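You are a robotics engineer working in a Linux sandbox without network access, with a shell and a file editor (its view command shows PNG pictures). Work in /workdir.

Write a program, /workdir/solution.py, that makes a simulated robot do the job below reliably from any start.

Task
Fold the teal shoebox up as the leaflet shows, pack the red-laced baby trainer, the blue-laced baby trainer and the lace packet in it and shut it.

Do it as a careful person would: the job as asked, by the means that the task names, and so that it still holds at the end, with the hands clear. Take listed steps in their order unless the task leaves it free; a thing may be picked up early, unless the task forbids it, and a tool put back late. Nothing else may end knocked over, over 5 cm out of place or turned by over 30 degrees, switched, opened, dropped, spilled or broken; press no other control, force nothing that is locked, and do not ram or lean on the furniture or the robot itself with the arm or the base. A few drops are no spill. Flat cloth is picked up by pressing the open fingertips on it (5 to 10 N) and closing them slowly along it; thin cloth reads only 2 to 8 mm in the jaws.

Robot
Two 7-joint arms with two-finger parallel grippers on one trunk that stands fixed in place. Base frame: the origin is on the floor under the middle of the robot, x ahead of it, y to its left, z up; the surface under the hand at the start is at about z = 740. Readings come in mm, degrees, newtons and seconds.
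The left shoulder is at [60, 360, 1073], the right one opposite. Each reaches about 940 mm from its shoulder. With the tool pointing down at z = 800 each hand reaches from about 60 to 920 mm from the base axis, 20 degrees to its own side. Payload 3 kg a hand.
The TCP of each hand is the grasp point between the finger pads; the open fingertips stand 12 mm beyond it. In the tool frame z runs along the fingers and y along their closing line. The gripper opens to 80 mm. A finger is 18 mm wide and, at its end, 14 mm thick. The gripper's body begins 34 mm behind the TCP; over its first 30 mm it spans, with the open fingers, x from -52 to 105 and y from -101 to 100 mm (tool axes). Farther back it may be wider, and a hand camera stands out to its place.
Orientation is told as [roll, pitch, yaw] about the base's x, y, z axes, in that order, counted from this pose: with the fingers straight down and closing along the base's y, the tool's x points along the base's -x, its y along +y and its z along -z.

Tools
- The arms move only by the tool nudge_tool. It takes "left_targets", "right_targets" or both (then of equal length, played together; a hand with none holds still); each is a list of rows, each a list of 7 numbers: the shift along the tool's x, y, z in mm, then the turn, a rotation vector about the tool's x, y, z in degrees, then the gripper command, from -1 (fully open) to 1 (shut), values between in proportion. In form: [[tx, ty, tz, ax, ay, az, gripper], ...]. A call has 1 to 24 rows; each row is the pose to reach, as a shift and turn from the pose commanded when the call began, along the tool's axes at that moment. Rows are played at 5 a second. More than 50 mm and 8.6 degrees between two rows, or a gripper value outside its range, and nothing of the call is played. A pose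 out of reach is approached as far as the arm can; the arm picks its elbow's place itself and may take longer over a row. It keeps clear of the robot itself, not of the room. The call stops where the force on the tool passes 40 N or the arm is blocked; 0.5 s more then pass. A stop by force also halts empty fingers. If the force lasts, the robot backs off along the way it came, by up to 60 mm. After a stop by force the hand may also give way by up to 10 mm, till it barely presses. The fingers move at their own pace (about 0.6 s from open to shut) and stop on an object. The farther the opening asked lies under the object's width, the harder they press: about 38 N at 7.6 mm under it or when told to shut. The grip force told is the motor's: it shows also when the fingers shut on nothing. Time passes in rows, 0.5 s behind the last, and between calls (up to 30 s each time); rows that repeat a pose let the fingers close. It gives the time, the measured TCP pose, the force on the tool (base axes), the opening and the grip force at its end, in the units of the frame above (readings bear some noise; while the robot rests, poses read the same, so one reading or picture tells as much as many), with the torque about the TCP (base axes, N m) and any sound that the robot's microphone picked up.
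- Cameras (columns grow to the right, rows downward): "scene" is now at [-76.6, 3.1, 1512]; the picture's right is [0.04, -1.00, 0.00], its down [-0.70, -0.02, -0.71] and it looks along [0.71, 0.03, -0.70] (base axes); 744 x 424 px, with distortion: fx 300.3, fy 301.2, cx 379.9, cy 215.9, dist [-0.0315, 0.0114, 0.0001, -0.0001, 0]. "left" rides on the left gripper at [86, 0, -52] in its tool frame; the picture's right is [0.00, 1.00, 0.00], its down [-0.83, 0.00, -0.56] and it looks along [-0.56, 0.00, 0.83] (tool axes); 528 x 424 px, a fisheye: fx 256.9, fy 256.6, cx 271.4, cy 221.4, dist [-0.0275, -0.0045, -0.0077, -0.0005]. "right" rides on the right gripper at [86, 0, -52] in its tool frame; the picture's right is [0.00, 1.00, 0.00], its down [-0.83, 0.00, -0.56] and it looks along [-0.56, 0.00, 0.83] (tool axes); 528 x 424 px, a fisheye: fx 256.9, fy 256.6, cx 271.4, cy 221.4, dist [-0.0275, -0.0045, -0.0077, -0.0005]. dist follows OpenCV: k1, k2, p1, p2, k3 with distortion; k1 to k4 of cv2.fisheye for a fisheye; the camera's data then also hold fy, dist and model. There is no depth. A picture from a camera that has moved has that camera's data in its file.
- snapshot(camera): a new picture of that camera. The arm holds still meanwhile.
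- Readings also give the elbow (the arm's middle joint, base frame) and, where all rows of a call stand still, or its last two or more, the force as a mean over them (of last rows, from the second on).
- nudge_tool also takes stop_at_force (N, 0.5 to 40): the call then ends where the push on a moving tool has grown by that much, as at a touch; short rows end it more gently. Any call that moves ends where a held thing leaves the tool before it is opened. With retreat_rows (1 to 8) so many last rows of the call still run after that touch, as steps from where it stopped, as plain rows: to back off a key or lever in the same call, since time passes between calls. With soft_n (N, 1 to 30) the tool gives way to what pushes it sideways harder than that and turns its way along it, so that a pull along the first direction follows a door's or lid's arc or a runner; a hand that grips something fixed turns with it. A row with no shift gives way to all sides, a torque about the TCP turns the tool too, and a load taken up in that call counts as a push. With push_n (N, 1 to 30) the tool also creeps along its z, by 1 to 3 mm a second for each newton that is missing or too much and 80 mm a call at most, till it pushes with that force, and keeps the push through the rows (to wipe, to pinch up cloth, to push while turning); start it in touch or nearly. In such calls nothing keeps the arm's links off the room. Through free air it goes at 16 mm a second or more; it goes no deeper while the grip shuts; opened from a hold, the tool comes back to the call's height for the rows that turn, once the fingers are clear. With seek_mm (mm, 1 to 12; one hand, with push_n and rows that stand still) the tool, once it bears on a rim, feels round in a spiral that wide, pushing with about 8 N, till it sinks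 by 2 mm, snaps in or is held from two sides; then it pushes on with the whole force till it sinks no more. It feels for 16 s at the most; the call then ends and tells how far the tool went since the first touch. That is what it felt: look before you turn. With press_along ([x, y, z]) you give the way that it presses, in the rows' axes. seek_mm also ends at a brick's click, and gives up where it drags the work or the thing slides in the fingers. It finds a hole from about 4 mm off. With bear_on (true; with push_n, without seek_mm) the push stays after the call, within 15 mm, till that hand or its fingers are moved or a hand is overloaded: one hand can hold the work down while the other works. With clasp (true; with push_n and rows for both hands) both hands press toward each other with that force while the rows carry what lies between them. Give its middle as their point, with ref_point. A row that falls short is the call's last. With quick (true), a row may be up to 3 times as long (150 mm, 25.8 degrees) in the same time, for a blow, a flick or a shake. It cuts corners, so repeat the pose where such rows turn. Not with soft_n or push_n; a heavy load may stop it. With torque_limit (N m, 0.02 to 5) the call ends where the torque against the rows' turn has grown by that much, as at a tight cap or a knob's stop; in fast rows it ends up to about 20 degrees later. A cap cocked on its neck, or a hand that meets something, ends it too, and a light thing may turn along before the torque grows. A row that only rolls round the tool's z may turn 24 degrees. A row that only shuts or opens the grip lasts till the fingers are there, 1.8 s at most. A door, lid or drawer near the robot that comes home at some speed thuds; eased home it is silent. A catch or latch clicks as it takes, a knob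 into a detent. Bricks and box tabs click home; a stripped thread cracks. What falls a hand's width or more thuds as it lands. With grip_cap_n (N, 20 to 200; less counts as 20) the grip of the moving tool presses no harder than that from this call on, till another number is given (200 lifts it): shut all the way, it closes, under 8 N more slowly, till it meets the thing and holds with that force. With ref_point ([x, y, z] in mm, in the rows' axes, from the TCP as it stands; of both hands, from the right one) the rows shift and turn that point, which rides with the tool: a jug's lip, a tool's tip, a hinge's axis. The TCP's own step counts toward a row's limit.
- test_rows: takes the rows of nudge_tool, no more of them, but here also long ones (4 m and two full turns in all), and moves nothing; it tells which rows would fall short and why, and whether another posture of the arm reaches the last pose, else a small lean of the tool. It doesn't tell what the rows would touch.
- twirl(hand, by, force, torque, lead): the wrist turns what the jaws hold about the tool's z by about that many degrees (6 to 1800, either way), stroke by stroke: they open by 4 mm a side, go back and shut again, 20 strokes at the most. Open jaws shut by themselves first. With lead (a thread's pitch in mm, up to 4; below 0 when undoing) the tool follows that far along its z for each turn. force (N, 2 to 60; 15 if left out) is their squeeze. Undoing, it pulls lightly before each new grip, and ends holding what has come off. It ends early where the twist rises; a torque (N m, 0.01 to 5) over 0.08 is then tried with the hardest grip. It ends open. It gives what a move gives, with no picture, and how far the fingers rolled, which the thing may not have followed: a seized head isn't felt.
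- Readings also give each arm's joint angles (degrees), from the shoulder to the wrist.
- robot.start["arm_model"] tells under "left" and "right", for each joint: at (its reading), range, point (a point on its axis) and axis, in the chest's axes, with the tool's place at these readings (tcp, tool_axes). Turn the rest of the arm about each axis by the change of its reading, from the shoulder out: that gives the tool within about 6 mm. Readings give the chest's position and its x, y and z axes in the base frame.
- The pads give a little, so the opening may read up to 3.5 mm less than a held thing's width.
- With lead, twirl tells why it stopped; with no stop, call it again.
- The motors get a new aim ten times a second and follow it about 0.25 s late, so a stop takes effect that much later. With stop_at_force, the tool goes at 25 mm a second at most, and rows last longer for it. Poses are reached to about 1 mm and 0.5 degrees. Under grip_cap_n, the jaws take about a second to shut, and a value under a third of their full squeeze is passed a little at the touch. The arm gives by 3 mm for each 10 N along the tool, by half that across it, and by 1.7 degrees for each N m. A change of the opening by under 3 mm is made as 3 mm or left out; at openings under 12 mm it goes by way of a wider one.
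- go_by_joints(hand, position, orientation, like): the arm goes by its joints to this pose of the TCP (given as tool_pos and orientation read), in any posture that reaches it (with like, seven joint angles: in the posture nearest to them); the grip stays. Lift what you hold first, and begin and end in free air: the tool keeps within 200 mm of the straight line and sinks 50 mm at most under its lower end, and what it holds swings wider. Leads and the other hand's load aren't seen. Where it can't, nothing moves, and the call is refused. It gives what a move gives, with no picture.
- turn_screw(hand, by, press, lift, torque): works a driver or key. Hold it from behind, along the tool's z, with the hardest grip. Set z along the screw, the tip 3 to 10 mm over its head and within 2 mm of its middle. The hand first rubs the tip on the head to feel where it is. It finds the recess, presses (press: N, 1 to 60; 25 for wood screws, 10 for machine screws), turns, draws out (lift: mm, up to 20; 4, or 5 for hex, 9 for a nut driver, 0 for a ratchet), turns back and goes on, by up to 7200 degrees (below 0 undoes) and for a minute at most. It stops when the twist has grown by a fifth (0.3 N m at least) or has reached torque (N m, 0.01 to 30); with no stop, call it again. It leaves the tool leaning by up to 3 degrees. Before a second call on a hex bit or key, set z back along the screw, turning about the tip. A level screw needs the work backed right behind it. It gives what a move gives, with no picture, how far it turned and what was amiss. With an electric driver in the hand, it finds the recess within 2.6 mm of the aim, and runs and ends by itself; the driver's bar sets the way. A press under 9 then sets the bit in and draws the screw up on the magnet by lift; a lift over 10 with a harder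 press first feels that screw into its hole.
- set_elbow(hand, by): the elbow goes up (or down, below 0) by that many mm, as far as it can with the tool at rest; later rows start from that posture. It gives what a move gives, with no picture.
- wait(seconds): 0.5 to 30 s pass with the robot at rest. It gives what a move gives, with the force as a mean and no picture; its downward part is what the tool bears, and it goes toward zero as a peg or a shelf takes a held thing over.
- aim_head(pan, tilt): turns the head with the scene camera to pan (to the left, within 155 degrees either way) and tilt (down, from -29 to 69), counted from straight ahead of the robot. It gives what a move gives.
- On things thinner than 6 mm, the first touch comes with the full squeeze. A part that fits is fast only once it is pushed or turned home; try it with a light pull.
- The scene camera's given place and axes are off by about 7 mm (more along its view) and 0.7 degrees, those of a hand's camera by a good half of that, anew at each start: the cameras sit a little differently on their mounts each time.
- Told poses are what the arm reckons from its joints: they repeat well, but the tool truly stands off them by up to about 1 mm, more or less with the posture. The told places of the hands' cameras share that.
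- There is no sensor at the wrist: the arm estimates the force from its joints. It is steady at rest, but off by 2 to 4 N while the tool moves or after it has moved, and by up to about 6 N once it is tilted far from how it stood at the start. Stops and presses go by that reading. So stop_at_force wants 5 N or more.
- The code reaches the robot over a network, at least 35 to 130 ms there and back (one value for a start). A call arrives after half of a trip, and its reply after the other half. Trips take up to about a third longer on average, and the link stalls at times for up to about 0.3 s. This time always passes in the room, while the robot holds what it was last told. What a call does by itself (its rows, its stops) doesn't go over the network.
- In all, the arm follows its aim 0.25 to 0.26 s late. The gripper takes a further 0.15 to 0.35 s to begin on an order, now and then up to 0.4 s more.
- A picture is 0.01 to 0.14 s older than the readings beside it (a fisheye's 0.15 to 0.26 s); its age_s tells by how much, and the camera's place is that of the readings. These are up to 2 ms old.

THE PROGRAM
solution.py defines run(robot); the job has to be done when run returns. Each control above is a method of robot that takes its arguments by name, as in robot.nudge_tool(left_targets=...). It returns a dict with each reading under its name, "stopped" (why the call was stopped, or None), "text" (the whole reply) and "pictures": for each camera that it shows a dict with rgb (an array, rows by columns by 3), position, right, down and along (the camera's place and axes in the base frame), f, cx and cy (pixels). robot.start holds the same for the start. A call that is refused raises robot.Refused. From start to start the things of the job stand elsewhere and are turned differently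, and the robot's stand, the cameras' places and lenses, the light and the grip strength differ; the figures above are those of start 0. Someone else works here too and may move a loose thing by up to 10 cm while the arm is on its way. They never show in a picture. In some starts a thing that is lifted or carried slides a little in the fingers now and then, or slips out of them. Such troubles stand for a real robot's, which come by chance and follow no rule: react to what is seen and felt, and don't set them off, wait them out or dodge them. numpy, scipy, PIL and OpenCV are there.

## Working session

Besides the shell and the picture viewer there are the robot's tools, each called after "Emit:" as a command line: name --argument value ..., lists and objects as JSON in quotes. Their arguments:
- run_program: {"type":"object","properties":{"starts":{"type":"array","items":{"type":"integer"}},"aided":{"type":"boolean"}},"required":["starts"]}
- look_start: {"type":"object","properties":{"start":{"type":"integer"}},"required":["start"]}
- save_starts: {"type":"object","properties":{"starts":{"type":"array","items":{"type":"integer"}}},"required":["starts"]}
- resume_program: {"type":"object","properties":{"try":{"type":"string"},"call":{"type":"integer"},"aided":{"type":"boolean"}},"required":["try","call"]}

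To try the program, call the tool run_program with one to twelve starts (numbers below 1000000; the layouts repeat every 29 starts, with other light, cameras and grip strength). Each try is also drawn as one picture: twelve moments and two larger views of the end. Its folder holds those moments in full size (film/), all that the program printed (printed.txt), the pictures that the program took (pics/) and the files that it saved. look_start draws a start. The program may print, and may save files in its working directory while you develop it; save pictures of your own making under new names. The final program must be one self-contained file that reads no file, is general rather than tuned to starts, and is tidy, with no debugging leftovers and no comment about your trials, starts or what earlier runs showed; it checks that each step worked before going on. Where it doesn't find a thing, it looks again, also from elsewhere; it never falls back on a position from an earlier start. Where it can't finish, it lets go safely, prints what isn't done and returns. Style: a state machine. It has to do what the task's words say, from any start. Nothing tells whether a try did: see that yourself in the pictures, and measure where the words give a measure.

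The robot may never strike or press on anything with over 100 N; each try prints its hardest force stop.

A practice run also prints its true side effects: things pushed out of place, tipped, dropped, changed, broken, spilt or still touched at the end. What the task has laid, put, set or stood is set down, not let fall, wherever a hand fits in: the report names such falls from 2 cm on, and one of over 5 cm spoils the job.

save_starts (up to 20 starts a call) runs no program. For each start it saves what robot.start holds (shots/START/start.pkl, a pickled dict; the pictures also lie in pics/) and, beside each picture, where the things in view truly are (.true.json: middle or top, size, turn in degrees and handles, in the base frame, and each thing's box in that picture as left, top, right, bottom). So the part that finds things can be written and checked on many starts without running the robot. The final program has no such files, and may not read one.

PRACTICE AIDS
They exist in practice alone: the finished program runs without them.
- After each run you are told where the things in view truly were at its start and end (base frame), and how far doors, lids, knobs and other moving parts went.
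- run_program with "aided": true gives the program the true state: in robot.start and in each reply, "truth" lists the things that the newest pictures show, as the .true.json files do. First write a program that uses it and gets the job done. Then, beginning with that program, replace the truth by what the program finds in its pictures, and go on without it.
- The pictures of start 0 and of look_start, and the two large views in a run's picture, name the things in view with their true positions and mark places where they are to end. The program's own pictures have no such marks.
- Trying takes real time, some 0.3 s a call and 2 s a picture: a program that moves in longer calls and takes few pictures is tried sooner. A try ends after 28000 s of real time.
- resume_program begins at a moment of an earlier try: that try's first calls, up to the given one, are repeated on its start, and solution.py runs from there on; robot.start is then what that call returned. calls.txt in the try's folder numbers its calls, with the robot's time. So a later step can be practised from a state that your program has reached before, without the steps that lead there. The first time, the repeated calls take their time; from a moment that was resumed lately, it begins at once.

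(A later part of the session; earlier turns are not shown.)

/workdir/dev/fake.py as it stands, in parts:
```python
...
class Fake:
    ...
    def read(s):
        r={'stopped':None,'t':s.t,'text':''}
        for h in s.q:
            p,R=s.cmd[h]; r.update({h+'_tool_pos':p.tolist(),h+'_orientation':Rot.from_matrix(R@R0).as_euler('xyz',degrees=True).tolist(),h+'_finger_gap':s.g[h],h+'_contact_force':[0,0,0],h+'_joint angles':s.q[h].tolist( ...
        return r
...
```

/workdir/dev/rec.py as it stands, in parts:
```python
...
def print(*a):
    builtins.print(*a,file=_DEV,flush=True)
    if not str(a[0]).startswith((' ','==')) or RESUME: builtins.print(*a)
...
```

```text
truly, parts that move: teal shoebox front wall turns from 90 (shut) to 0 (open) degrees: 0 at the start, 0 to 125.9 on the way, 89.4 at the end; teal shoebox left front ear turns from 90 (shut) to 0 (open) degrees: -0 at the start, -0 to 172 on the way, 89.5 at the end; teal shoebox right front ear turns from 90 (shut) to 0 (open) degrees: -0 at the start, -0 to 172 on the way, 89.5 at the end; teal shoebox left outer wall turns from 90 (shut) to 0 (open) degrees: 0 at the start, -2.3 to 90.5 on the way, 89.5 at the end; teal shoebox right lid wing turns from 90 (shut) to 0 (open) degrees: 0 at the start, 0 to 172 on the way, 91.4 at the end; teal shoebox right outer wall turns from 90 (shut) to 0 (open) degrees: 0 at the start, -2.6 to 90.5 on the way, 89.6 at the end; teal shoebox left wall top turns from 90 (shut) to 0 (open) degrees: -0 at the start, -0.1 to 103.7 on the way, 87.9 at the end; teal shoebox right back ear turns from 90 (shut) to 0 (open) degrees: 0 at the start, -33 to 163.9 on the way, 89.5 at the end
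A stroke ends early: the arm was stopped: stopped in row 7 (right hand): the force on the tool passed its limit at 40 N (the readings are from after the stop); the commanded pose is now the measured one.
The box is folded, packed and shut.

start 1068: the program ran to its end; ended at 768 s after 435 calls; force stops 0; side effects: none; picture: runs/116_start1068/film.png
truly, at the start (base frame, mm): teal shoebox middle [585.0, -25.0, 747.0], turned -90.0 degrees; red-laced baby trainer middle [746.0, 236.0, 766.0], turned -82.0 degrees; teal shoebox inside top [589.0, -25.0, 748.0], turned -90.0 degrees; blue-laced baby trainer middle [738.0, -306.0, 766.0], turned -63.0 degrees; lace packet middle [566.0, -360.0, 755.0], turned 164.0 degrees; teal shoebox left wall top middle [585.0, 121.0, 747.0], turned to -0.0 degrees (shut 90.0, open 0.0); teal shoebox left outer wall middle [585.0, 90.0, 747.0], turned to 0.0 degrees (shut 90.0, open 0.0); teal shoebox left inner wall middle [585.0, 151.0, 747.0], turned to -0.0 degrees (shut 90.0, open 0.0); teal shoebox left front ear middle [502.0, 83.0, 747.0], turned to -0.0 degrees (shut 90.0, open 0.0); teal shoebox left back ear middle [668.0, 83.0, 747.0], turned to 0.0 degrees (shut 90.0, open 0.0); teal shoebox front wall middle [501.0, -25.0, 747.0], turned to 0.0 degrees (shut 90.0, open 0.0); packing kit board middle [660.0, -25.0, 743.0], turned -90.0 degrees; teal shoebox back wall middle [670.0, -25.0, 747.0], turned to -0.0 degrees (shut 90.0, open 0.0); teal shoebox right inner wall middle [585.0, -200.0, 747.0], turned to -0.0 degrees (shut 90.0, open 0.0); teal shoebox left lid wing middle [755.0, 74.0, 747.0], turned to 0.0 degrees (shut 90.0, open 0.0); teal shoebox right wall top middle [585.0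, -170.0, 747.0], turned to -0.0 degrees (shut 90.0, open 0.0)
truly, at the end (base frame, mm): teal shoebox right wall top middle [568.0, -90.0, 804.0], turned to 88.2 degrees (shut 90.0, open 0.0); teal shoebox left wall top middle [554.0, 77.0, 804.0], turned to 87.8 degrees (shut 90.0, open 0.0); teal shoebox right lid wing middle [567.0, -84.0, 781.0], turned to 88.0 degrees (shut 90.0, open 0.0); teal shoebox left lid wing middle [554.0, 66.0, 781.0], turned to 103.2 degrees (shut 90.0, open 0.0); teal shoebox right outer wall middle [568.0, -92.0, 776.0], turned to 89.6 degrees (shut 90.0, open 0.0); teal shoebox left outer wall middle [554.0, 79.0, 776.0], turned to 89.5 degrees (shut 90.0, open 0.0); teal shoebox right inner wall middle [568.0, -87.0, 776.0], turned to 92.0 degrees (shut 90.0, open 0.0); teal shoebox left inner wall middle [554.0, 74.0, 776.0], turned to 91.5 degrees (shut 90.0, open 0.0); teal shoebox lid middle [561.0, -6.0, 802.0], turned to 91.5 degrees (shut 90.0, open 0.0); teal shoebox front wall middle [505.0, -11.0, 775.0], turned to 89.4 degrees (shut 90.0, open 0.0); packing kit board middle [661.0, -25.0, 743.0], turned -90.0 degrees
truly, parts that move: teal shoebox left wall top turns from 90 (shut) to 0 (open) degrees: -0 at the start, -0.1 to 103.8 on the way, 87.8 at the end; teal shoebox left outer wall turns from 90 (shut) to 0 (open) degrees: 0 at the start, -2.7 to 90.5 on the way, 89.5 at the end; teal shoebox left inner wall turns from 90 (shut) to 0 (open) degrees: -0 at the start, -0 to 96.7 on the way, 91.5 at the end; teal shoebox left front ear turns from 90 (shut) to 0 (open) degrees: -0 at the start, -0 to 172 on the way, 89.5 at the end; teal shoebox left back ear turns from 90 (shut) to 0 (open) degrees: 0 at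 the start, -36.1 to 165.7 on the way, 89.5 at the end; teal shoebox front wall turns from 90 (shut) to 0 (open) degrees: 0 at the start, 0 to 124.8 on the way, 89.4 at the end; teal shoebox back wall turns from 90 (shut) to 0 (open) degrees: -0 at the start, -0.1 to 156.1 on the way, 90.4 at the end; teal shoebox right inner wall turns from 90 (shut) to 0 (open) degrees: -0 at the start, -0 to 105.6 on the way, 92 at the end
The box is folded, packed and shut.

start 1069: the program ran to its end; ended at 763 s after 430 calls; force stops 2, the hardest at 40 N; side effects: none; picture: runs/116_start1069/film.png
truly, at the start (base frame, mm): teal shoebox middle [545.0, -11.0, 747.0], turned -90.0 degrees; red-laced baby trainer middle [760.0, 164.0, 766.0], turned -73.0 degrees; teal shoebox inside top [549.0, -11.0, 748.0], turned -90.0 degrees; blue-laced baby trainer middle [747.0, -236.0, 766.0], turned -141.0 degrees; lace packet middle [487.0, -364.0, 755.0], turned 81.0 degrees; teal shoebox right inner wall middle [543.0, -187.0, 747.0], turned to -0.0 degrees (shut 90.0, open 0.0); teal shoebox right wall top middle [544.0, -156.0, 747.0], turned to -0.0 degrees (shut 90.0, open 0.0); teal shoebox right front ear middle [461.0, -119.0, 747.0], turned to -0.0 degrees (shut 90.0, open 0.0); teal shoebox right outer wall middle [544.0, -126.0, 747.0], turned to 0.0 degrees (shut 90.0, open 0.0); teal shoebox right back ear middle [627.0, -120.0, 747.0], turned to 0.0 degrees (shut 90.0, open 0.0); teal shoebox left inner wall middle [546.0, 165.0, 747.0], turned to -0.0 degrees (shut 90.0, open 0.0); teal shoebox left wall top middle [546.0, 134.0, 747.0], turned to -0.0 degrees (shut 90.0, open 0.0); teal shoebox left back ear middle [628.0, 96.0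, 747.0], turned to 0.0 degrees (shut 90.0, open 0.0); teal shoebox left outer wall middle [545.0, 103.0, 747.0], turned to 0.0 degrees (shut 90.0, open 0.0); teal shoebox front wall middle [460.0, -11.0, 747.0], turned to 0.0 degrees (shut 90.0, open 0.0); teal shoebox left lid wing middle [715.0, 87.0, 747.0], turned to 0.0 degrees (shut 90.0, open 0.0)
truly, at the end (base frame, mm): teal shoebox right wall top middle [525.0, -89.0, 804.0], turned to 88.0 degrees (shut 90.0, open 0.0); teal shoebox left wall top middle [510.0, 78.0, 804.0], turned to 92.6 degrees (shut 90.0, open 0.0); teal shoebox right lid wing middle [523.0, -82.0, 781.0], turned to 92.7 degrees (shut 90.0, open 0.0); teal shoebox left lid wing middle [510.0, 67.0, 781.0], turned to 101.6 degrees (shut 90.0, open 0.0); teal shoebox right outer wall middle [525.0, -91.0, 776.0], turned to 89.5 degrees (shut 90.0, open 0.0); teal shoebox left outer wall middle [509.0, 80.0, 776.0], turned to 89.6 degrees (shut 90.0, open 0.0); teal shoebox right inner wall middle [525.0, -86.0, 776.0], turned to 91.3 degrees (shut 90.0, open 0.0); teal shoebox left inner wall middle [510.0, 75.0, 776.0], turned to 87.8 degrees (shut 90.0, open 0.0); teal shoebox lid middle [518.0, -6.0, 802.0], turned to 91.4 degrees (shut 90.0, open 0.0); teal shoebox front wall middle [461.0, -11.0, 775.0], turned to 89.4 degrees (shut 90.0, open 0.0); packing kit board middle [620.0, -11.0, 743.0], turned -90.0 degrees
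truly, parts that move: teal shoebox right inner wall turns from 90 (shut) to 0 (open) degrees: -0 at the start, -0 to 102.1 on the way, 91.3 at the end; teal shoebox right wall top turns from 90 (shut) to 0 (open) degrees: -0 at the start, -0.1 to 93 on the way, 88 at the end; teal shoebox right front ear turns from 90 (shut) to 0 (open) degrees: -0 at the start, -0 to 172 on the way, 89.5 at the end; teal shoebox right outer wall turns from 90 (shut) to 0 (open) degrees: 0 at the start, -2.6 to 90.5 on the way, 89.5 at the end; teal shoebox right back ear turns from 90 (shut) to 0 (open) degrees: 0 at the start, -30.1 to 163.1 on the way, 89.5 at the end; teal shoebox left inner wall turns from 90 (shut) to 0 (open) degrees: -0 at the start, -0 to 96.6 on the way, 87.8 at the end; teal shoebox left wall top turns from 90 (shut) to 0 (open) degrees: -0 at the start, -0.1 to 103.7 on the way, 92.6 at the end; teal shoebox left back ear turns from 90 (shut) to 0 (open) degrees: 0 at the start, -30.1 to 162.7 on the way, 89.5 at the end
A stroke ends early: the arm was stopped: stopped in row 3 (right hand): the force on the tool passed its limit at 40 N (the readings are from after the stop); the commanded pose is now the measured one.
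A stroke ends early: the arm was stopped: stopped in row 10 (right hand): the force on the tool passed its limit at 40 N (the readings are from after the stop); the commanded pose is now the measured one.
The box is folded, packed and shut.

start 1070: the program ran to its end; ended at 757 s after 436 calls; force stops 0; side effects: none; picture: runs/116_start1070/film.png
truly, at the start (base frame, mm): teal shoebox middle [547.0, -50.0, 747.0], turned -107.0 degrees; red-laced baby trainer middle [724.0, 145.0, 766.0], turned -145.0 degrees; teal shoebox inside top [551.0, -51.0, 748.0], turned -107.0 degrees; blue-laced baby trainer middle [749.0, -357.0, 766.0], turned 147.0 degrees; lace packet middle [641.0, -285.0, 755.0], turned -71.0 degrees; teal shoebox left inner wall middle [599.0, 118.0, 747.0], turned to -0.0 degrees (shut 90.0, open 0.0); teal shoebox left wall top middle [590.0, 89.0, 747.0], turned to -0.0 degrees (shut 90.0, open 0.0); teal shoebox left front ear middle [500.0, 78.0, 747.0], turned to -0.0 degrees (shut 90.0, open 0.0); teal shoebox left outer wall middle [581.0, 59.0, 747.0], turned to 0.0 degrees (shut 90.0, open 0.0); teal shoebox left back ear middle [659.0, 29.0, 747.0], turned to 0.0 degrees (shut 90.0, open 0.0); teal shoebox front wall middle [467.0, -25.0, 747.0], turned to 0.0 degrees (shut 90.0, open 0.0); teal shoebox right inner wall middle [495.0, -218.0, 747.0], turned to -0.0 degrees (shut 90.0, open 0.0); teal shoebox right back ear middle [595.0, -178.0, 747.0], turned to 0.0 degrees (shut 90.0, open 0.0); teal shoebox right wall top middle [504.0, -189.0, 747.0], turned to -0.0 degrees (shut 90.0, open 0.0); teal shoebox right lid wing middle [680.0, -195.0, 747.0], turned to 0.0 degrees (shut 90.0, open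 0.0); teal shoebox back wall middle [628.0, -75.0, 747.0], turned to -0.0 degrees (shut 90.0, open 0.0)
truly, at the end (base frame, mm): teal shoebox left wall top middle [499.0, 79.0, 804.0], turned to 90.5 degrees (shut 90.0, open 0.0); teal shoebox right wall top middle [514.0, -88.0, 804.0], turned to 87.4 degrees (shut 90.0, open 0.0); teal shoebox left lid wing middle [500.0, 68.0, 781.0], turned to 101.7 degrees (shut 90.0, open 0.0); teal shoebox right lid wing middle [513.0, -81.0, 781.0], turned to 92.0 degrees (shut 90.0, open 0.0); teal shoebox left outer wall middle [499.0, 81.0, 776.0], turned to 89.6 degrees (shut 90.0, open 0.0); teal shoebox left inner wall middle [500.0, 77.0, 776.0], turned to 89.9 degrees (shut 90.0, open 0.0); teal shoebox right outer wall middle [514.0, -90.0, 776.0], turned to 89.5 degrees (shut 90.0, open 0.0); teal shoebox right inner wall middle [514.0, -85.0, 776.0], turned to 91.8 degrees (shut 90.0, open 0.0); teal shoebox lid middle [507.0, -4.0, 802.0], turned to 91.3 degrees (shut 90.0, open 0.0); teal shoebox back wall middle [562.0, 0.0, 776.0], turned to 90.8 degrees (shut 90.0, open 0.0); teal shoebox front wall middle [451.0, -9.0, 775.0], turned to 89.4 degrees (shut 90.0, open 0.0); packing kit board middle [614.0, -111.0, 743.0], turned -90.0 degrees
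truly, parts that move: teal shoebox left inner wall turns from 90 (shut) to 0 (open) degrees: -0 at the start, -0 to 96.1 on the way, 89.9 at the end; teal shoebox left wall top turns from 90 (shut) to 0 (open) degrees: -0 at the start, -0.1 to 103.7 on the way, 90.5 at the end; teal shoebox left front ear turns from 90 (shut) to 0 (open) degrees: -0 at the start, -0 to 172 on the way, 89.5 at the end; teal shoebox left outer wall turns from 90 (shut) to 0 (open) degrees: 0 at the start, -3.2 to 90.5 on the way, 89.6 at the end; teal shoebox left back ear turns from 90 (shut) to 0 (open) degrees: 0 at the start, -32.9 to 164.6 on the way, 89.5 at the end; teal shoebox front wall turns from 90 (shut) to 0 (open) degrees: 0 at the start, 0 to 124.6 on the way, 89.4 at the end; teal shoebox right inner wall turns from 90 (shut) to 0 (open) degrees: -0 at the start, -0 to 99.6 on the way, 91.8 at the end; teal shoebox right back ear turns from 90 (shut) to 0 (open) degrees: 0 at the start, -33 to 163.9 on the way, 89.5 at the end
The box is folded, packed and shut.

start 1071: the program ran to its end; ended at 897 s after 533 calls; force stops 1, the hardest at 40 N; side effects: none; picture: runs/116_start1071/film.png
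truly, at the start (base frame, mm): teal shoebox middle [533.0, 36.0, 747.0], turned -90.0 degrees; red-laced baby trainer middle [722.0, 330.0, 766.0], turned 127.0 degrees; teal shoebox inside top [537.0, 36.0, 748.0], turned -90.0 degrees; blue-laced baby trainer middle [698.0, -240.0, 766.0], turned 117.0 degrees; lace packet middle [436.0, -264.0, 755.0], turned -146.0 degrees; teal shoebox left wall top middle [533.0, 181.0, 747.0], turned to -0.0 degrees (shut 90.0, open 0.0); teal shoebox left inner wall middle [533.0, 211.0, 747.0], turned to -0.0 degrees (shut 90.0, open 0.0); teal shoebox left outer wall middle [533.0, 150.0, 747.0], turned to 0.0 degrees (shut 90.0, open 0.0); teal shoebox left front ear middle [450.0, 144.0, 747.0], turned to -0.0 degrees (shut 90.0, open 0.0); teal shoebox right inner wall middle [533.0, -140.0, 747.0], turned to -0.0 degrees (shut 90.0, open 0.0); teal shoebox left back ear middle [616.0, 144.0, 747.0], turned to 0.0 degrees (shut 90.0, open 0.0); teal shoebox right wall top middle [533.0, -109.0, 747.0], turned to -0.0 degrees (shut 90.0, open 0.0); teal shoebox front wall middle [449.0, 36.0, 747.0], turned to 0.0 degrees (shut 90.0, open 0.0); teal shoebox right outer wall middle [533.0, -79.0, 747.0], turned to 0.0 degrees (shut 90.0, open 0.0); teal shoebox right back ear middle [616.0, -72.0, 747.0], turned to 0.0 degrees (shut 90.0, open 0.0); teal shoebox back wall middle [618.0, 36.0, 747.0], turned to -0.0 degrees (shut 90.0, open 0.0)
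truly, at the end (base frame, mm): teal shoebox right wall top middle [511.0, -65.0, 804.0], turned to 87.9 degrees (shut 90.0, open 0.0); teal shoebox left wall top middle [493.0, 102.0, 804.0], turned to 89.3 degrees (shut 90.0, open 0.0); teal shoebox right lid wing middle [510.0, -59.0, 781.0], turned to 89.0 degrees (shut 90.0, open 0.0); teal shoebox left lid wing middle [494.0, 91.0, 781.0], turned to 103.3 degrees (shut 90.0, open 0.0); teal shoebox right outer wall middle [511.0, -67.0, 776.0], turned to 89.5 degrees (shut 90.0, open 0.0); teal shoebox left outer wall middle [493.0, 104.0, 776.0], turned to 89.5 degrees (shut 90.0, open 0.0); teal shoebox right inner wall middle [511.0, -62.0, 776.0], turned to 91.4 degrees (shut 90.0, open 0.0); teal shoebox left inner wall middle [493.0, 99.0, 776.0], turned to 90.5 degrees (shut 90.0, open 0.0); teal shoebox lid middle [502.0, 19.0, 802.0], turned to 91.2 degrees (shut 90.0, open 0.0); teal shoebox front wall middle [446.0, 13.0, 775.0], turned to 89.4 degrees (shut 90.0, open 0.0); teal shoebox back wall middle [557.0, 25.0, 776.0], turned to 90.9 degrees (shut 90.0, open 0.0); packing kit board middle [609.0, 36.0, 743.0], turned -90.0 degrees
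truly, parts that move: teal shoebox left wall top turns from 90 (shut) to 0 (open) degrees: -0 at the start, -0.1 to 103.7 on the way, 89.3 at the end; teal shoebox left inner wall turns from 90 (shut) to 0 (open) degrees: -0 at the start, -0 to 105.1 on the way, 90.5 at the end; teal shoebox left outer wall turns from 90 (shut) to 0 (open) degrees: 0 at the start, -3.1 to 90.5 on the way, 89.5 at the end; teal shoebox left front ear turns from 90 (shut) to 0 (open) degrees: -0 at the start, -0 to 172 on the way, 89.5 at the end; teal shoebox right inner wall turns from 90 (shut) to 0 (open) degrees: -0 at the start, -0 to 104.1 on the way, 91.4 at the end; teal shoebox left back ear turns from 90 (shut) to 0 (open) degrees: 0 at the start, -29.4 to 161.5 on the way, 89.5 at the end; teal shoebox right wall top turns from 90 (shut) to 0 (open) degrees: -0 at the start, -0.1 to 99.6 on the way, 87.9 at the end; teal shoebox front wall turns from 90 (shut) to 0 (open) degrees: 0 at the start, 0 to 126.5 on the way, 89.4 at the end
A push on the wall ends early: the arm was stopped: stopped in row 1 (left hand): the force on the tool passed its limit at 40 N (the readings are from after the stop); the commanded pose is now the measured one.
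Trying to pack the red-laced trainer: the red-laced trainer has shifted in the fingers.
Trying to pack the red-laced trainer: the red-laced trainer has shifted in the fingers.
Trying to pack the blue-laced trainer: the blue-laced trainer does not go down into the box.
The box is folded, packed and shut.

start 1072: the program ran to its end; ended at 719 s after 414 calls; force stops 0; side effects: none; picture: runs/116_start1072/film.png
truly, at the start (base frame, mm): teal shoebox middle [691.0, -36.0, 747.0], turned 42.0 degrees; red-laced baby trainer middle [738.0, 319.0, 766.0], turned -176.0 degrees; teal shoebox inside top [688.0, -33.0, 748.0], turned 42.0 degrees; blue-laced baby trainer middle [702.0, -247.0, 766.0], turned 84.0 degrees; lace packet middle [570.0, -351.0, 755.0], turned -34.0 degrees; teal shoebox tuck flap middle [524.0, 148.0, 747.0], turned to 0.0 degrees (shut 90.0, open 0.0); teal shoebox lid middle [578.0, 89.0, 747.0], turned to 0.0 degrees (shut 90.0, open 0.0); teal shoebox right lid wing middle [650.0, 156.0, 747.0], turned to 0.0 degrees (shut 90.0, open 0.0); teal shoebox left inner wall middle [561.0, -154.0, 747.0], turned to -0.0 degrees (shut 90.0, open 0.0); teal shoebox left lid wing middle [504.0, 23.0, 747.0], turned to 0.0 degrees (shut 90.0, open 0.0); teal shoebox left wall top middle [583.0, -133.0, 747.0], turned to -0.0 degrees (shut 90.0, open 0.0); teal shoebox back wall middle [634.0, 27.0, 747.0], turned to -0.0 degrees (shut 90.0, open 0.0); teal shoebox right back ear middle [715.0, 98.0, 747.0], turned to 0.0 degrees (shut 90.0, open 0.0); teal shoebox left outer wall middle [606.0, -113.0, 747.0], turned to 0.0 degrees (shut 90.0, open 0.0); teal shoebox left front ear middle [666.0, -170.0, 747.0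], turned to -0.0 degrees (shut 90.0, open 0.0); packing kit board middle [661.0, 14.0, 743.0], turned -89.0 degrees
truly, at the end (base frame, mm): teal shoebox left wall top middle [549.0, 80.0, 804.0], turned to 93.2 degrees (shut 90.0, open 0.0); teal shoebox right wall top middle [565.0, -87.0, 804.0], turned to 88.2 degrees (shut 90.0, open 0.0); teal shoebox left lid wing middle [549.0, 70.0, 781.0], turned to 101.2 degrees (shut 90.0, open 0.0); teal shoebox right lid wing middle [564.0, -79.0, 781.0], turned to 92.6 degrees (shut 90.0, open 0.0); teal shoebox left outer wall middle [549.0, 82.0, 776.0], turned to 89.6 degrees (shut 90.0, open 0.0); teal shoebox left inner wall middle [549.0, 78.0, 776.0], turned to 87.2 degrees (shut 90.0, open 0.0); teal shoebox right outer wall middle [566.0, -89.0, 776.0], turned to 89.5 degrees (shut 90.0, open 0.0); teal shoebox right inner wall middle [565.0, -84.0, 776.0], turned to 91.2 degrees (shut 90.0, open 0.0); teal shoebox lid middle [557.0, -3.0, 802.0], turned to 91.2 degrees (shut 90.0, open 0.0); teal shoebox back wall middle [612.0, 2.0, 776.0], turned to 91.0 degrees (shut 90.0, open 0.0); teal shoebox front wall middle [501.0, -9.0, 775.0], turned to 89.4 degrees (shut 90.0, open 0.0); packing kit board middle [662.0, 14.0, 743.0], turned -89.0 degrees
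truly, parts that move: teal shoebox tuck flap turns from 90 (shut) to 0 (open) degrees: 0 at the start, -1.5 to 114 on the way, 88.1 at the end; teal shoebox lid turns from 90 (shut) to 0 (open) degrees: 0 at the start, 0 to 91.4 on the way, 91.2 at the end; teal shoebox right lid wing turns from 90 (shut) to 0 (open) degrees: 0 at the start, 0 to 172 on the way, 92.6 at the end; teal shoebox left inner wall turns from 90 (shut) to 0 (open) degrees: -0 at the start, -0 to 94.1 on the way, 87.2 at the end; teal shoebox left lid wing turns from 90 (shut) to 0 (open) degrees: 0 at the start, -0.1 to 172 on the way, 101.2 at the end; teal shoebox left wall top turns from 90 (shut) to 0 (open) degrees: -0 at the start, -0.1 to 103.8 on the way, 93.2 at the end; teal shoebox back wall turns from 90 (shut) to 0 (open) degrees: -0 at the start, -0.1 to 154.7 on the way, 91 at the end; teal shoebox right back ear turns from 90 (shut) to 0 (open) degrees: 0 at the start, -29.4 to 162.8 on the way, 89.5 at the end
The box is folded, packed and shut.

start 1073: the program ran to its end; ended at 769 s after 445 calls; force stops 1, the hardest at 40 N; side effects: none; picture: runs/116_start1073/film.png
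truly, at the start (base frame, mm): teal shoebox middle [587.0, 45.0, 747.0], turned -89.0 degrees; red-laced baby trainer middle [775.0, 321.0, 766.0], turned -49.0 degrees; teal shoebox inside top [591.0, 45.0, 748.0], turned -89.0 degrees; blue-laced baby trainer middle [774.0, -246.0, 766.0], turned 23.0 degrees; lace packet middle [658.0, -275.0, 755.0], turned 89.0 degrees; teal shoebox left front ear middle [503.0, 152.0, 747.0], turned to -0.0 degrees (shut 90.0, open 0.0); teal shoebox left outer wall middle [586.0, 160.0, 747.0], turned to 0.0 degrees (shut 90.0, open 0.0); teal shoebox left wall top middle [585.0, 191.0, 747.0], turned to -0.0 degrees (shut 90.0, open 0.0); teal shoebox left inner wall middle [585.0, 221.0, 747.0], turned to -0.0 degrees (shut 90.0, open 0.0); teal shoebox front wall middle [503.0, 44.0, 747.0], turned to 0.0 degrees (shut 90.0, open 0.0); teal shoebox left back ear middle [669.0, 155.0, 747.0], turned to 0.0 degrees (shut 90.0, open 0.0); teal shoebox right inner wall middle [590.0, -130.0, 747.0], turned to -0.0 degrees (shut 90.0, open 0.0); teal shoebox right wall top middle [590.0, -100.0, 747.0], turned to -0.0 degrees (shut 90.0, open 0.0); teal shoebox right front ear middle [506.0, -64.0, 747.0], turned to -0.0 degrees (shut 90.0, open 0.0); packing kit board middle [662.0, 47.0, 743.0], turned -89.0 degrees; teal shoebox back wall middle [672.0, 47.0, 747.0], turned to -0.0 degrees (shut 90.0, open 0.0)
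truly, at the end (base frame, mm): teal shoebox right wall top middle [563.0, -89.0, 804.0], turned to 89.1 degrees (shut 90.0, open 0.0); teal shoebox left wall top middle [546.0, 78.0, 804.0], turned to 89.5 degrees (shut 90.0, open 0.0); teal shoebox right lid wing middle [561.0, -82.0, 781.0], turned to 92.8 degrees (shut 90.0, open 0.0); teal shoebox left lid wing middle [546.0, 69.0, 781.0], turned to 97.7 degrees (shut 90.0, open 0.0); teal shoebox right outer wall middle [563.0, -91.0, 776.0], turned to 89.5 degrees (shut 90.0, open 0.0); teal shoebox left outer wall middle [546.0, 80.0, 776.0], turned to 89.6 degrees (shut 90.0, open 0.0); teal shoebox right inner wall middle [562.0, -86.0, 776.0], turned to 90.2 degrees (shut 90.0, open 0.0); teal shoebox left inner wall middle [546.0, 76.0, 776.0], turned to 90.9 degrees (shut 90.0, open 0.0); teal shoebox lid middle [555.0, -5.0, 802.0], turned to 91.3 degrees (shut 90.0, open 0.0); teal shoebox front wall middle [498.0, -11.0, 775.0], turned to 89.5 degrees (shut 90.0, open 0.0); teal shoebox back wall middle [610.0, 0.0, 776.0], turned to 90.9 degrees (shut 90.0, open 0.0); packing kit board middle [663.0, 47.0, 743.0], turned -89.0 degrees
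truly, parts that move: teal shoebox left front ear turns from 90 (shut) to 0 (open) degrees: -0 at the start, -0 to 172 on the way, 89.5 at the end; teal shoebox left outer wall turns from 90 (shut) to 0 (open) degrees: 0 at the start, -2.7 to 90.5 on the way, 89.6 at the end; teal shoebox left wall top turns from 90 (shut) to 0 (open) degrees: -0 at the start, -0.2 to 103.5 on the way, 89.5 at the end; teal shoebox left inner wall turns from 90 (shut) to 0 (open) degrees: -0 at the start, -0 to 106.1 on the way, 90.9 at the end; teal shoebox front wall turns from 90 (shut) to 0 (open) degrees: 0 at the start, 0 to 126.1 on the way, 89.5 at the end; teal shoebox left back ear turns from 90 (shut) to 0 (open) degrees: 0 at the start, -36.6 to 163.3 on the way, 89.5 at the end; teal shoebox right inner wall turns from 90 (shut) to 0 (open) degrees: -0 at the start, -0 to 105.5 on the way, 90.2 at the end; teal shoebox right wall top turns from 90 (shut) to 0 (open) degrees: -0 at the start, -0.1 to 93.7 on the way, 89.1 at the end
A push on the wall ends early: the arm was stopped: stopped in row 1 (left hand): the force on the tool passed its limit at 40 N (the readings are from after the stop); the commanded pose is now the measured one.
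The box is folded, packed and shut.

start 1074: the program ran to its end; ended at 759 s after 438 calls; force stops 0; side effects: none; picture: runs/116_start1074/film.png
truly, at the start (base frame, mm): teal shoebox middle [559.0, 24.0, 747.0], turned -116.0 degrees; red-laced baby trainer middle [658.0, 279.0, 766.0], turned -90.0 degrees; teal shoebox inside top [562.0, 23.0, 748.0], turned -116.0 degrees; blue-laced baby trainer middle [701.0, -269.0, 766.0], turned -38.0 degrees; lace packet middle [560.0, -399.0, 755.0], turned 98.0 degrees; teal shoebox left inner wall middle [636.0, 182.0, 747.0], turned to -0.0 degrees (shut 90.0, open 0.0); teal shoebox left wall top middle [623.0, 155.0, 747.0], turned to -0.0 degrees (shut 90.0, open 0.0); teal shoebox left outer wall middle [609.0, 127.0, 747.0], turned to 0.0 degrees (shut 90.0, open 0.0); teal shoebox left back ear middle [681.0, 85.0, 747.0], turned to 0.0 degrees (shut 90.0, open 0.0); teal shoebox right inner wall middle [481.0, -133.0, 747.0], turned to -0.0 degrees (shut 90.0, open 0.0); teal shoebox right back ear middle [585.0, -109.0, 747.0], turned to 0.0 degrees (shut 90.0, open 0.0); teal shoebox right wall top middle [494.0, -106.0, 747.0], turned to -0.0 degrees (shut 90.0, open 0.0); teal shoebox left front ear middle [532.0, 158.0, 747.0], turned to -0.0 degrees (shut 90.0, open 0.0); teal shoebox right outer wall middle [508.0, -78.0, 747.0], turned to 0.0 degrees (shut 90.0, open 0.0); teal shoebox right lid wing middle [667.0, -139.0, 747.0], turned to 0.0 degrees (shut 90.0, open 0.0); teal shoebox left lid wing middle [754.0, 38.0, 747.0], turned to 0.0 degrees (shut 90.0, open 0.0)
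truly, at the end (base frame, mm): teal shoebox right wall top middle [516.0, -89.0, 804.0], turned to 87.8 degrees (shut 90.0, open 0.0); teal shoebox left wall top middle [501.0, 78.0, 804.0], turned to 95.4 degrees (shut 90.0, open 0.0); teal shoebox right lid wing middle [514.0, -82.0, 781.0], turned to 92.1 degrees (shut 90.0, open 0.0); teal shoebox left lid wing middle [502.0, 67.0, 781.0], turned to 102.4 degrees (shut 90.0, open 0.0); teal shoebox right outer wall middle [516.0, -91.0, 776.0], turned to 89.5 degrees (shut 90.0, open 0.0); teal shoebox left outer wall middle [501.0, 80.0, 776.0], turned to 89.6 degrees (shut 90.0, open 0.0); teal shoebox right inner wall middle [515.0, -86.0, 776.0], turned to 91.5 degrees (shut 90.0, open 0.0); teal shoebox left inner wall middle [502.0, 76.0, 776.0], turned to 85.0 degrees (shut 90.0, open 0.0); teal shoebox lid middle [509.0, -5.0, 802.0], turned to 91.3 degrees (shut 90.0, open 0.0); teal shoebox front wall middle [452.0, -10.0, 775.0], turned to 89.4 degrees (shut 90.0, open 0.0); packing kit board middle [613.0, -20.0, 743.0], turned -90.0 degrees
truly, parts that move: teal shoebox left inner wall turns from 90 (shut) to 0 (open) degrees: -0 at the start, -0 to 97.9 on the way, 85 at the end; teal shoebox left wall top turns from 90 (shut) to 0 (open) degrees: -0 at the start, -0.1 to 103.7 on the way, 95.4 at the end; teal shoebox left outer wall turns from 90 (shut) to 0 (open) degrees: 0 at the start, -2 to 90.5 on the way, 89.6 at the end; teal shoebox left back ear turns from 90 (shut) to 0 (open) degrees: 0 at the start, -28.4 to 162.6 on the way, 89.5 at the end; teal shoebox right inner wall turns from 90 (shut) to 0 (open) degrees: -0 at the start, -0 to 102.2 on the way, 91.5 at the end; teal shoebox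 right back ear turns from 90 (shut) to 0 (open) degrees: 0 at the start, -28.4 to 161.7 on the way, 89.5 at the end; teal shoebox right wall top turns from 90 (shut) to 0 (open) degrees: -0 at the start, -0.2 to 94.4 on the way, 87.8 at the end; teal shoebox left front ear turns from 90 (shut) to 0 (open) degrees: -0 at the start, -0.1 to 172 on the way, 89.5 at the end
The box is folded, packed and shut.

start 1075: the program ran to its end; ended at 818 s after 450 calls; force stops 0; side effects: none; picture: runs/116_start1075/film.png
truly, at the start (base frame, mm): teal shoebox middle [637.0, -75.0, 747.0], turned 47.0 degrees; red-laced baby trainer middle [750.0, 226.0, 766.0], turned -160.0 degrees; teal shoebox inside top [634.0, -72.0, 748.0], turned 47.0 degrees; blue-laced baby trainer middle [749.0, -272.0, 766.0], turned 107.0 degrees; lace packet middle [470.0, -310.0, 755.0], turned 5.0 degrees; teal shoebox right lid wing middle [582.0, 113.0, 747.0], turned to 0.0 degrees (shut 90.0, open 0.0); teal shoebox lid middle [515.0, 41.0, 747.0], turned to 0.0 degrees (shut 90.0, open 0.0); teal shoebox tuck flap middle [457.0, 96.0, 747.0], turned to 0.0 degrees (shut 90.0, open 0.0); teal shoebox right back ear middle [651.0, 60.0, 747.0], turned to 0.0 degrees (shut 90.0, open 0.0); teal shoebox back wall middle [576.0, -17.0, 747.0], turned to -0.0 degrees (shut 90.0, open 0.0); packing kit board middle [613.0, 3.0, 743.0], turned -90.0 degrees; teal shoebox left lid wing middle [446.0, -30.0, 747.0], turned to 0.0 degrees (shut 90.0, open 0.0); teal shoebox right outer wall middle [716.0, 8.0, 747.0], turned to 0.0 degrees (shut 90.0, open 0.0); teal shoebox right wall top middle [737.0, 30.0, 747.0], turned to -0.0 degrees (shut 90.0, open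 0.0); teal shoebox right inner wall middle [758.0, 52.0, 747.0], turned to -0.0 degrees (shut 90.0, open 0.0); teal shoebox left back ear middle [503.0, -96.0, 747.0], turned to 0.0 degrees (shut 90.0, open 0.0)
truly, at the end (base frame, mm): teal shoebox left wall top middle [503.0, 78.0, 804.0], turned to 87.6 degrees (shut 90.0, open 0.0); teal shoebox right wall top middle [517.0, -89.0, 804.0], turned to 88.9 degrees (shut 90.0, open 0.0); teal shoebox right lid wing middle [516.0, -83.0, 781.0], turned to 89.3 degrees (shut 90.0, open 0.0); teal shoebox left lid wing middle [503.0, 68.0, 781.0], turned to 99.5 degrees (shut 90.0, open 0.0); teal shoebox left outer wall middle [503.0, 80.0, 776.0], turned to 89.6 degrees (shut 90.0, open 0.0); teal shoebox left inner wall middle [503.0, 75.0, 776.0], turned to 92.6 degrees (shut 90.0, open 0.0); teal shoebox right outer wall middle [517.0, -92.0, 776.0], turned to 89.5 degrees (shut 90.0, open 0.0); teal shoebox right inner wall middle [517.0, -86.0, 776.0], turned to 90.4 degrees (shut 90.0, open 0.0); teal shoebox lid middle [510.0, -6.0, 802.0], turned to 91.3 degrees (shut 90.0, open 0.0); teal shoebox front wall middle [454.0, -10.0, 775.0], turned to 89.4 degrees (shut 90.0, open 0.0); packing kit board middle [614.0, 3.0, 743.0], turned -90.0 degrees
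truly, parts that move: teal shoebox right lid wing turns from 90 (shut) to 0 (open) degrees: 0 at the start, 0 to 172 on the way, 89.3 at the end; teal shoebox lid turns from 90 (shut) to 0 (open) degrees: 0 at the start, 0 to 91.5 on the way, 91.3 at the end; teal shoebox tuck flap turns from 90 (shut) to 0 (open) degrees: 0 at the start, -0.8 to 114 on the way, 88 at the end; teal shoebox right back ear turns from 90 (shut) to 0 (open) degrees: 0 at the start, -29.3 to 161.4 on the way, 89.5 at the end; teal shoebox back wall turns from 90 (shut) to 0 (open) degrees: -0 at the start, -0.1 to 154.6 on the way, 90.7 at the end; teal shoebox left lid wing turns from 90 (shut) to 0 (open) degrees: 0 at the start, 0 to 172 on the way, 99.5 at the end; teal shoebox right outer wall turns from 90 (shut) to 0 (open) degrees: 0 at the start, -1.5 to 90.5 on the way, 89.5 at the end; teal shoebox right wall top turns from 90 (shut) to 0 (open) degrees: -0 at the start, -0.1 to 95.2 on the way, 88.9 at the end
The box is folded, packed and shut.

start 1076: the program ran to its end; ended at 764 s after 423 calls; force stops 0; side effects: none; picture: runs/116_start1076/film.png
truly, at the start (base frame, mm): teal shoebox middle [680.0, -37.0, 747.0], turned 41.0 degrees; red-laced baby trainer middle [777.0, 185.0, 766.0], turned -89.0 degrees; teal shoebox inside top [677.0, -34.0, 748.0], turned 41.0 degrees; blue-laced baby trainer middle [790.0, -276.0, 766.0], turned -108.0 degrees; lace packet middle [542.0, -349.0, 755.0], turned 110.0 degrees; teal shoebox right lid wing middle [644.0, 156.0, 747.0], turned to 0.0 degrees (shut 90.0, open 0.0); teal shoebox left inner wall middle [547.0, -152.0, 747.0], turned to -0.0 degrees (shut 90.0, open 0.0); teal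 shoebox tuck flap middle [518.0, 151.0, 747.0], turned to 0.0 degrees (shut 90.0, open 0.0); teal shoebox lid middle [571.0, 90.0, 747.0], turned to 0.0 degrees (shut 90.0, open 0.0); teal shoebox left wall top middle [570.0, -132.0, 747.0], turned to -0.0 degrees (shut 90.0, open 0.0); teal shoebox right back ear middle [708.0, 96.0, 747.0], turned to 0.0 degrees (shut 90.0, open 0.0); teal shoebox left outer wall middle [593.0, -112.0, 747.0], turned to 0.0 degrees (shut 90.0, open 0.0); teal shoebox left front ear middle [652.0, -170.0, 747.0], turned to -0.0 degrees (shut 90.0, open 0.0); teal shoebox back wall middle [625.0, 27.0, 747.0], turned to -0.0 degrees (shut 90.0, open 0.0); teal shoebox left back ear middle [544.0, -45.0, 747.0], turned to 0.0 degrees (shut 90.0, open 0.0); packing kit board middle [664.0, 4.0, 743.0], turned -90.0 degrees
truly, at the end (base frame, mm): teal shoebox right wall top middle [569.0, -89.0, 804.0], turned to 88.3 degrees (shut 90.0, open 0.0); teal shoebox left wall top middle [555.0, 78.0, 804.0], turned to 93.3 degrees (shut 90.0, open 0.0); teal shoebox right lid wing middle [568.0, -83.0, 781.0], turned to 88.9 degrees (shut 90.0, open 0.0); teal shoebox left lid wing middle [555.0, 67.0, 781.0], turned to 102.9 degrees (shut 90.0, open 0.0); teal shoebox right outer wall middle [569.0, -91.0, 776.0], turned to 89.6 degrees (shut 90.0, open 0.0); teal shoebox left outer wall middle [555.0, 80.0, 776.0], turned to 89.6 degrees (shut 90.0, open 0.0); teal shoebox right inner wall middle [569.0, -87.0, 776.0], turned to 91.8 degrees (shut 90.0, open 0.0); teal shoebox left inner wall middle [555.0, 76.0, 776.0], turned to 87.1 degrees (shut 90.0, open 0.0); teal shoebox lid middle [562.0, -5.0, 802.0], turned to 91.2 degrees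 (shut 90.0, open 0.0); teal shoebox front wall middle [506.0, -10.0, 775.0], turned to 89.4 degrees (shut 90.0, open 0.0); teal shoebox back wall middle [617.0, -1.0, 776.0], turned to 90.9 degrees (shut 90.0, open 0.0); packing kit board middle [665.0, 4.0, 743.0], turned -90.0 degrees
truly, parts that move: teal shoebox right lid wing turns from 90 (shut) to 0 (open) degrees: 0 at the start, 0 to 172 on the way, 88.9 at the end; teal shoebox left inner wall turns from 90 (shut) to 0 (open) degrees: -0 at the start, -0 to 106.6 on the way, 87.1 at the end; teal shoebox tuck flap turns from 90 (shut) to 0 (open) degrees: 0 at the start, 0 to 112.9 on the way, 88 at the end; teal shoebox lid turns from 90 (shut) to 0 (open) degrees: 0 at the start, -2.1 to 91.5 on the way, 91.2 at the end; teal shoebox left wall top turns from 90 (shut) to 0 (open) degrees: -0 at the start, -0.1 to 103.5 on the way, 93.3 at the end; teal shoebox right back ear turns from 90 (shut) to 0 (open) degrees: 0 at the start, -31.3 to 163.3 on the way, 89.5 at the end; teal shoebox left outer wall turns from 90 (shut) to 0 (open) degrees: 0 at the start, -2.8 to 90.5 on the way, 89.6 at the end; teal shoebox left front ear turns from 90 (shut) to 0 (open) degrees: -0 at the start, -0.1 to 172 on the way, 89.5 at the end
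The box is folded, packed and shut.
```

```bash
cd /workdir; python3 dev/inside.py 116; md5sum solution.py runs/116_start1076/solution.py
```

```text
e4a8267a7a7658ba5a7304a0175a3076  solution.py
e4a8267a7a7658ba5a7304a0175a3076  runs/116_start1076/solution.py
```

View /tmp/inside.png

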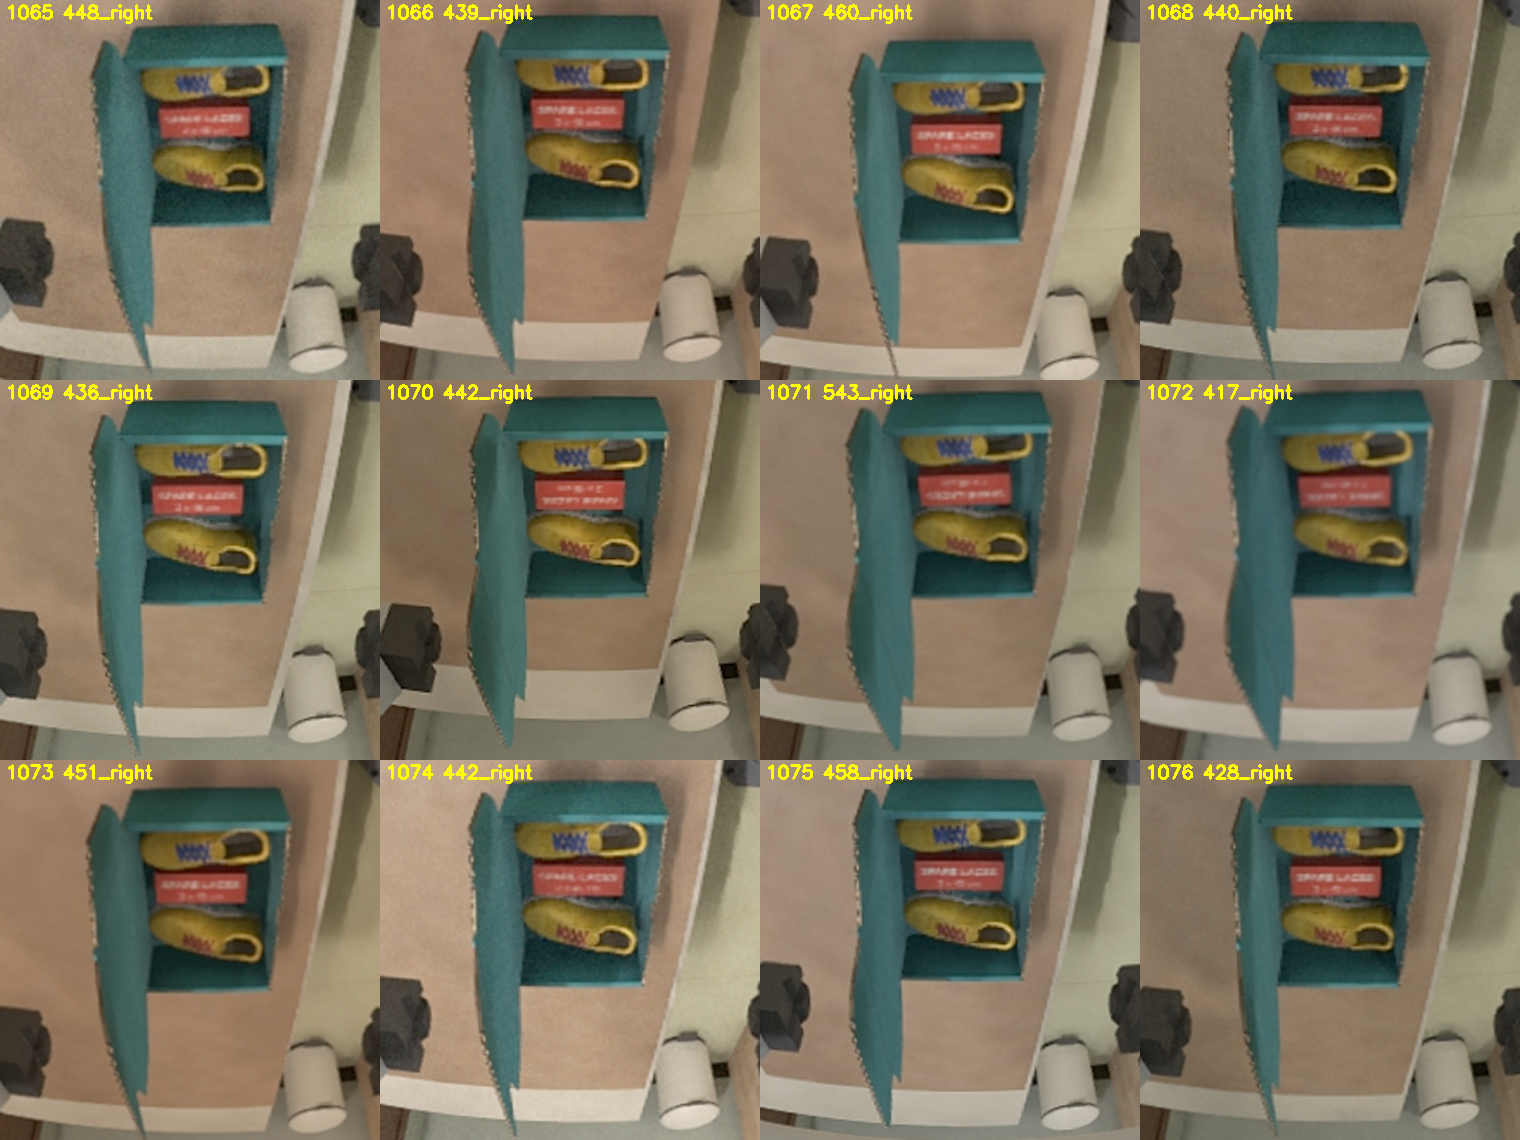

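View /tmp/ends.png

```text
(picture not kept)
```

```bash
cd /workdir; grep -n "#" solution.py | cut -c1-170; echo ---; grep -n "print(\|^import\|^from\|open(\|truth\|imwrite\|sleep" solution.py | cut -c1-150; echo ---; grep -n -i -E "\b(trial|run [0-9]|start [0-9]|debug|todo|earlier)\b" solution.py | cut -c1-150; echo ---; python3 - <<'E'
import ast,re
s=open('solution.py').read(); t=ast.parse(s)
names=[n.name for n in ast.walk(t) if isinstance(n,(ast.FunctionDef,ast.ClassDef))]+[x.id for n in t.body if isinstance(n,ast.Assign) for x in n.targets if isinstance(x,ast.Name)]
print('unused:',[n for n in names if len(re.findall(r'\b'+n+r'\b',s))<2]); print('longest line',max(map(len,s.splitlines())))
E
```

```text
13:TIP = 12.2          # fingertips beyond the TCP
14:FINGER = 12.4       # thickness of a fingertip
16:BOARD = 746.0       # height of the board that the things lie on
416:HUB = np.array([0.0, 50.0, 0.0])        # the middle of the flat blank
552:LIT = 25            # darker pixels, as inside a trainer, have no colour but noise
553:GRIP = -20          # the goods are taken this far behind their middle
574:        self.width = self.size[2] if self.roll else 30.5     # where it is gripped
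824:AISLE = 3.0         # the packet lies so far to the right, as the left wing, held longer, leans in more
1226:        self.goods = []         # those that lie on the board
1227:        self.places = {}        # where across the box the packed ones lie
1228:        self.aims = {}          # the creases being worked on, and the angles they are to have
---
6:import cv2
7:import numpy as np
8:from scipy.spatial.transform import Rotation
885:            print(f"A stroke ends early: {trouble}.")
1067:                print(f"A push on the wall ends early: {trouble}.")
1617:            print(f"Trying to {name}: {trouble}.")
1620:        print("The box is folded, packed and shut.")
1625:        print(f"Letting go: {trouble}.")
1626:    print("Not done: " + "; ".join(name for name, _ in STATES[state:]) + ".")
---
---
unused: ['run', '__call__']
longest line 130
```

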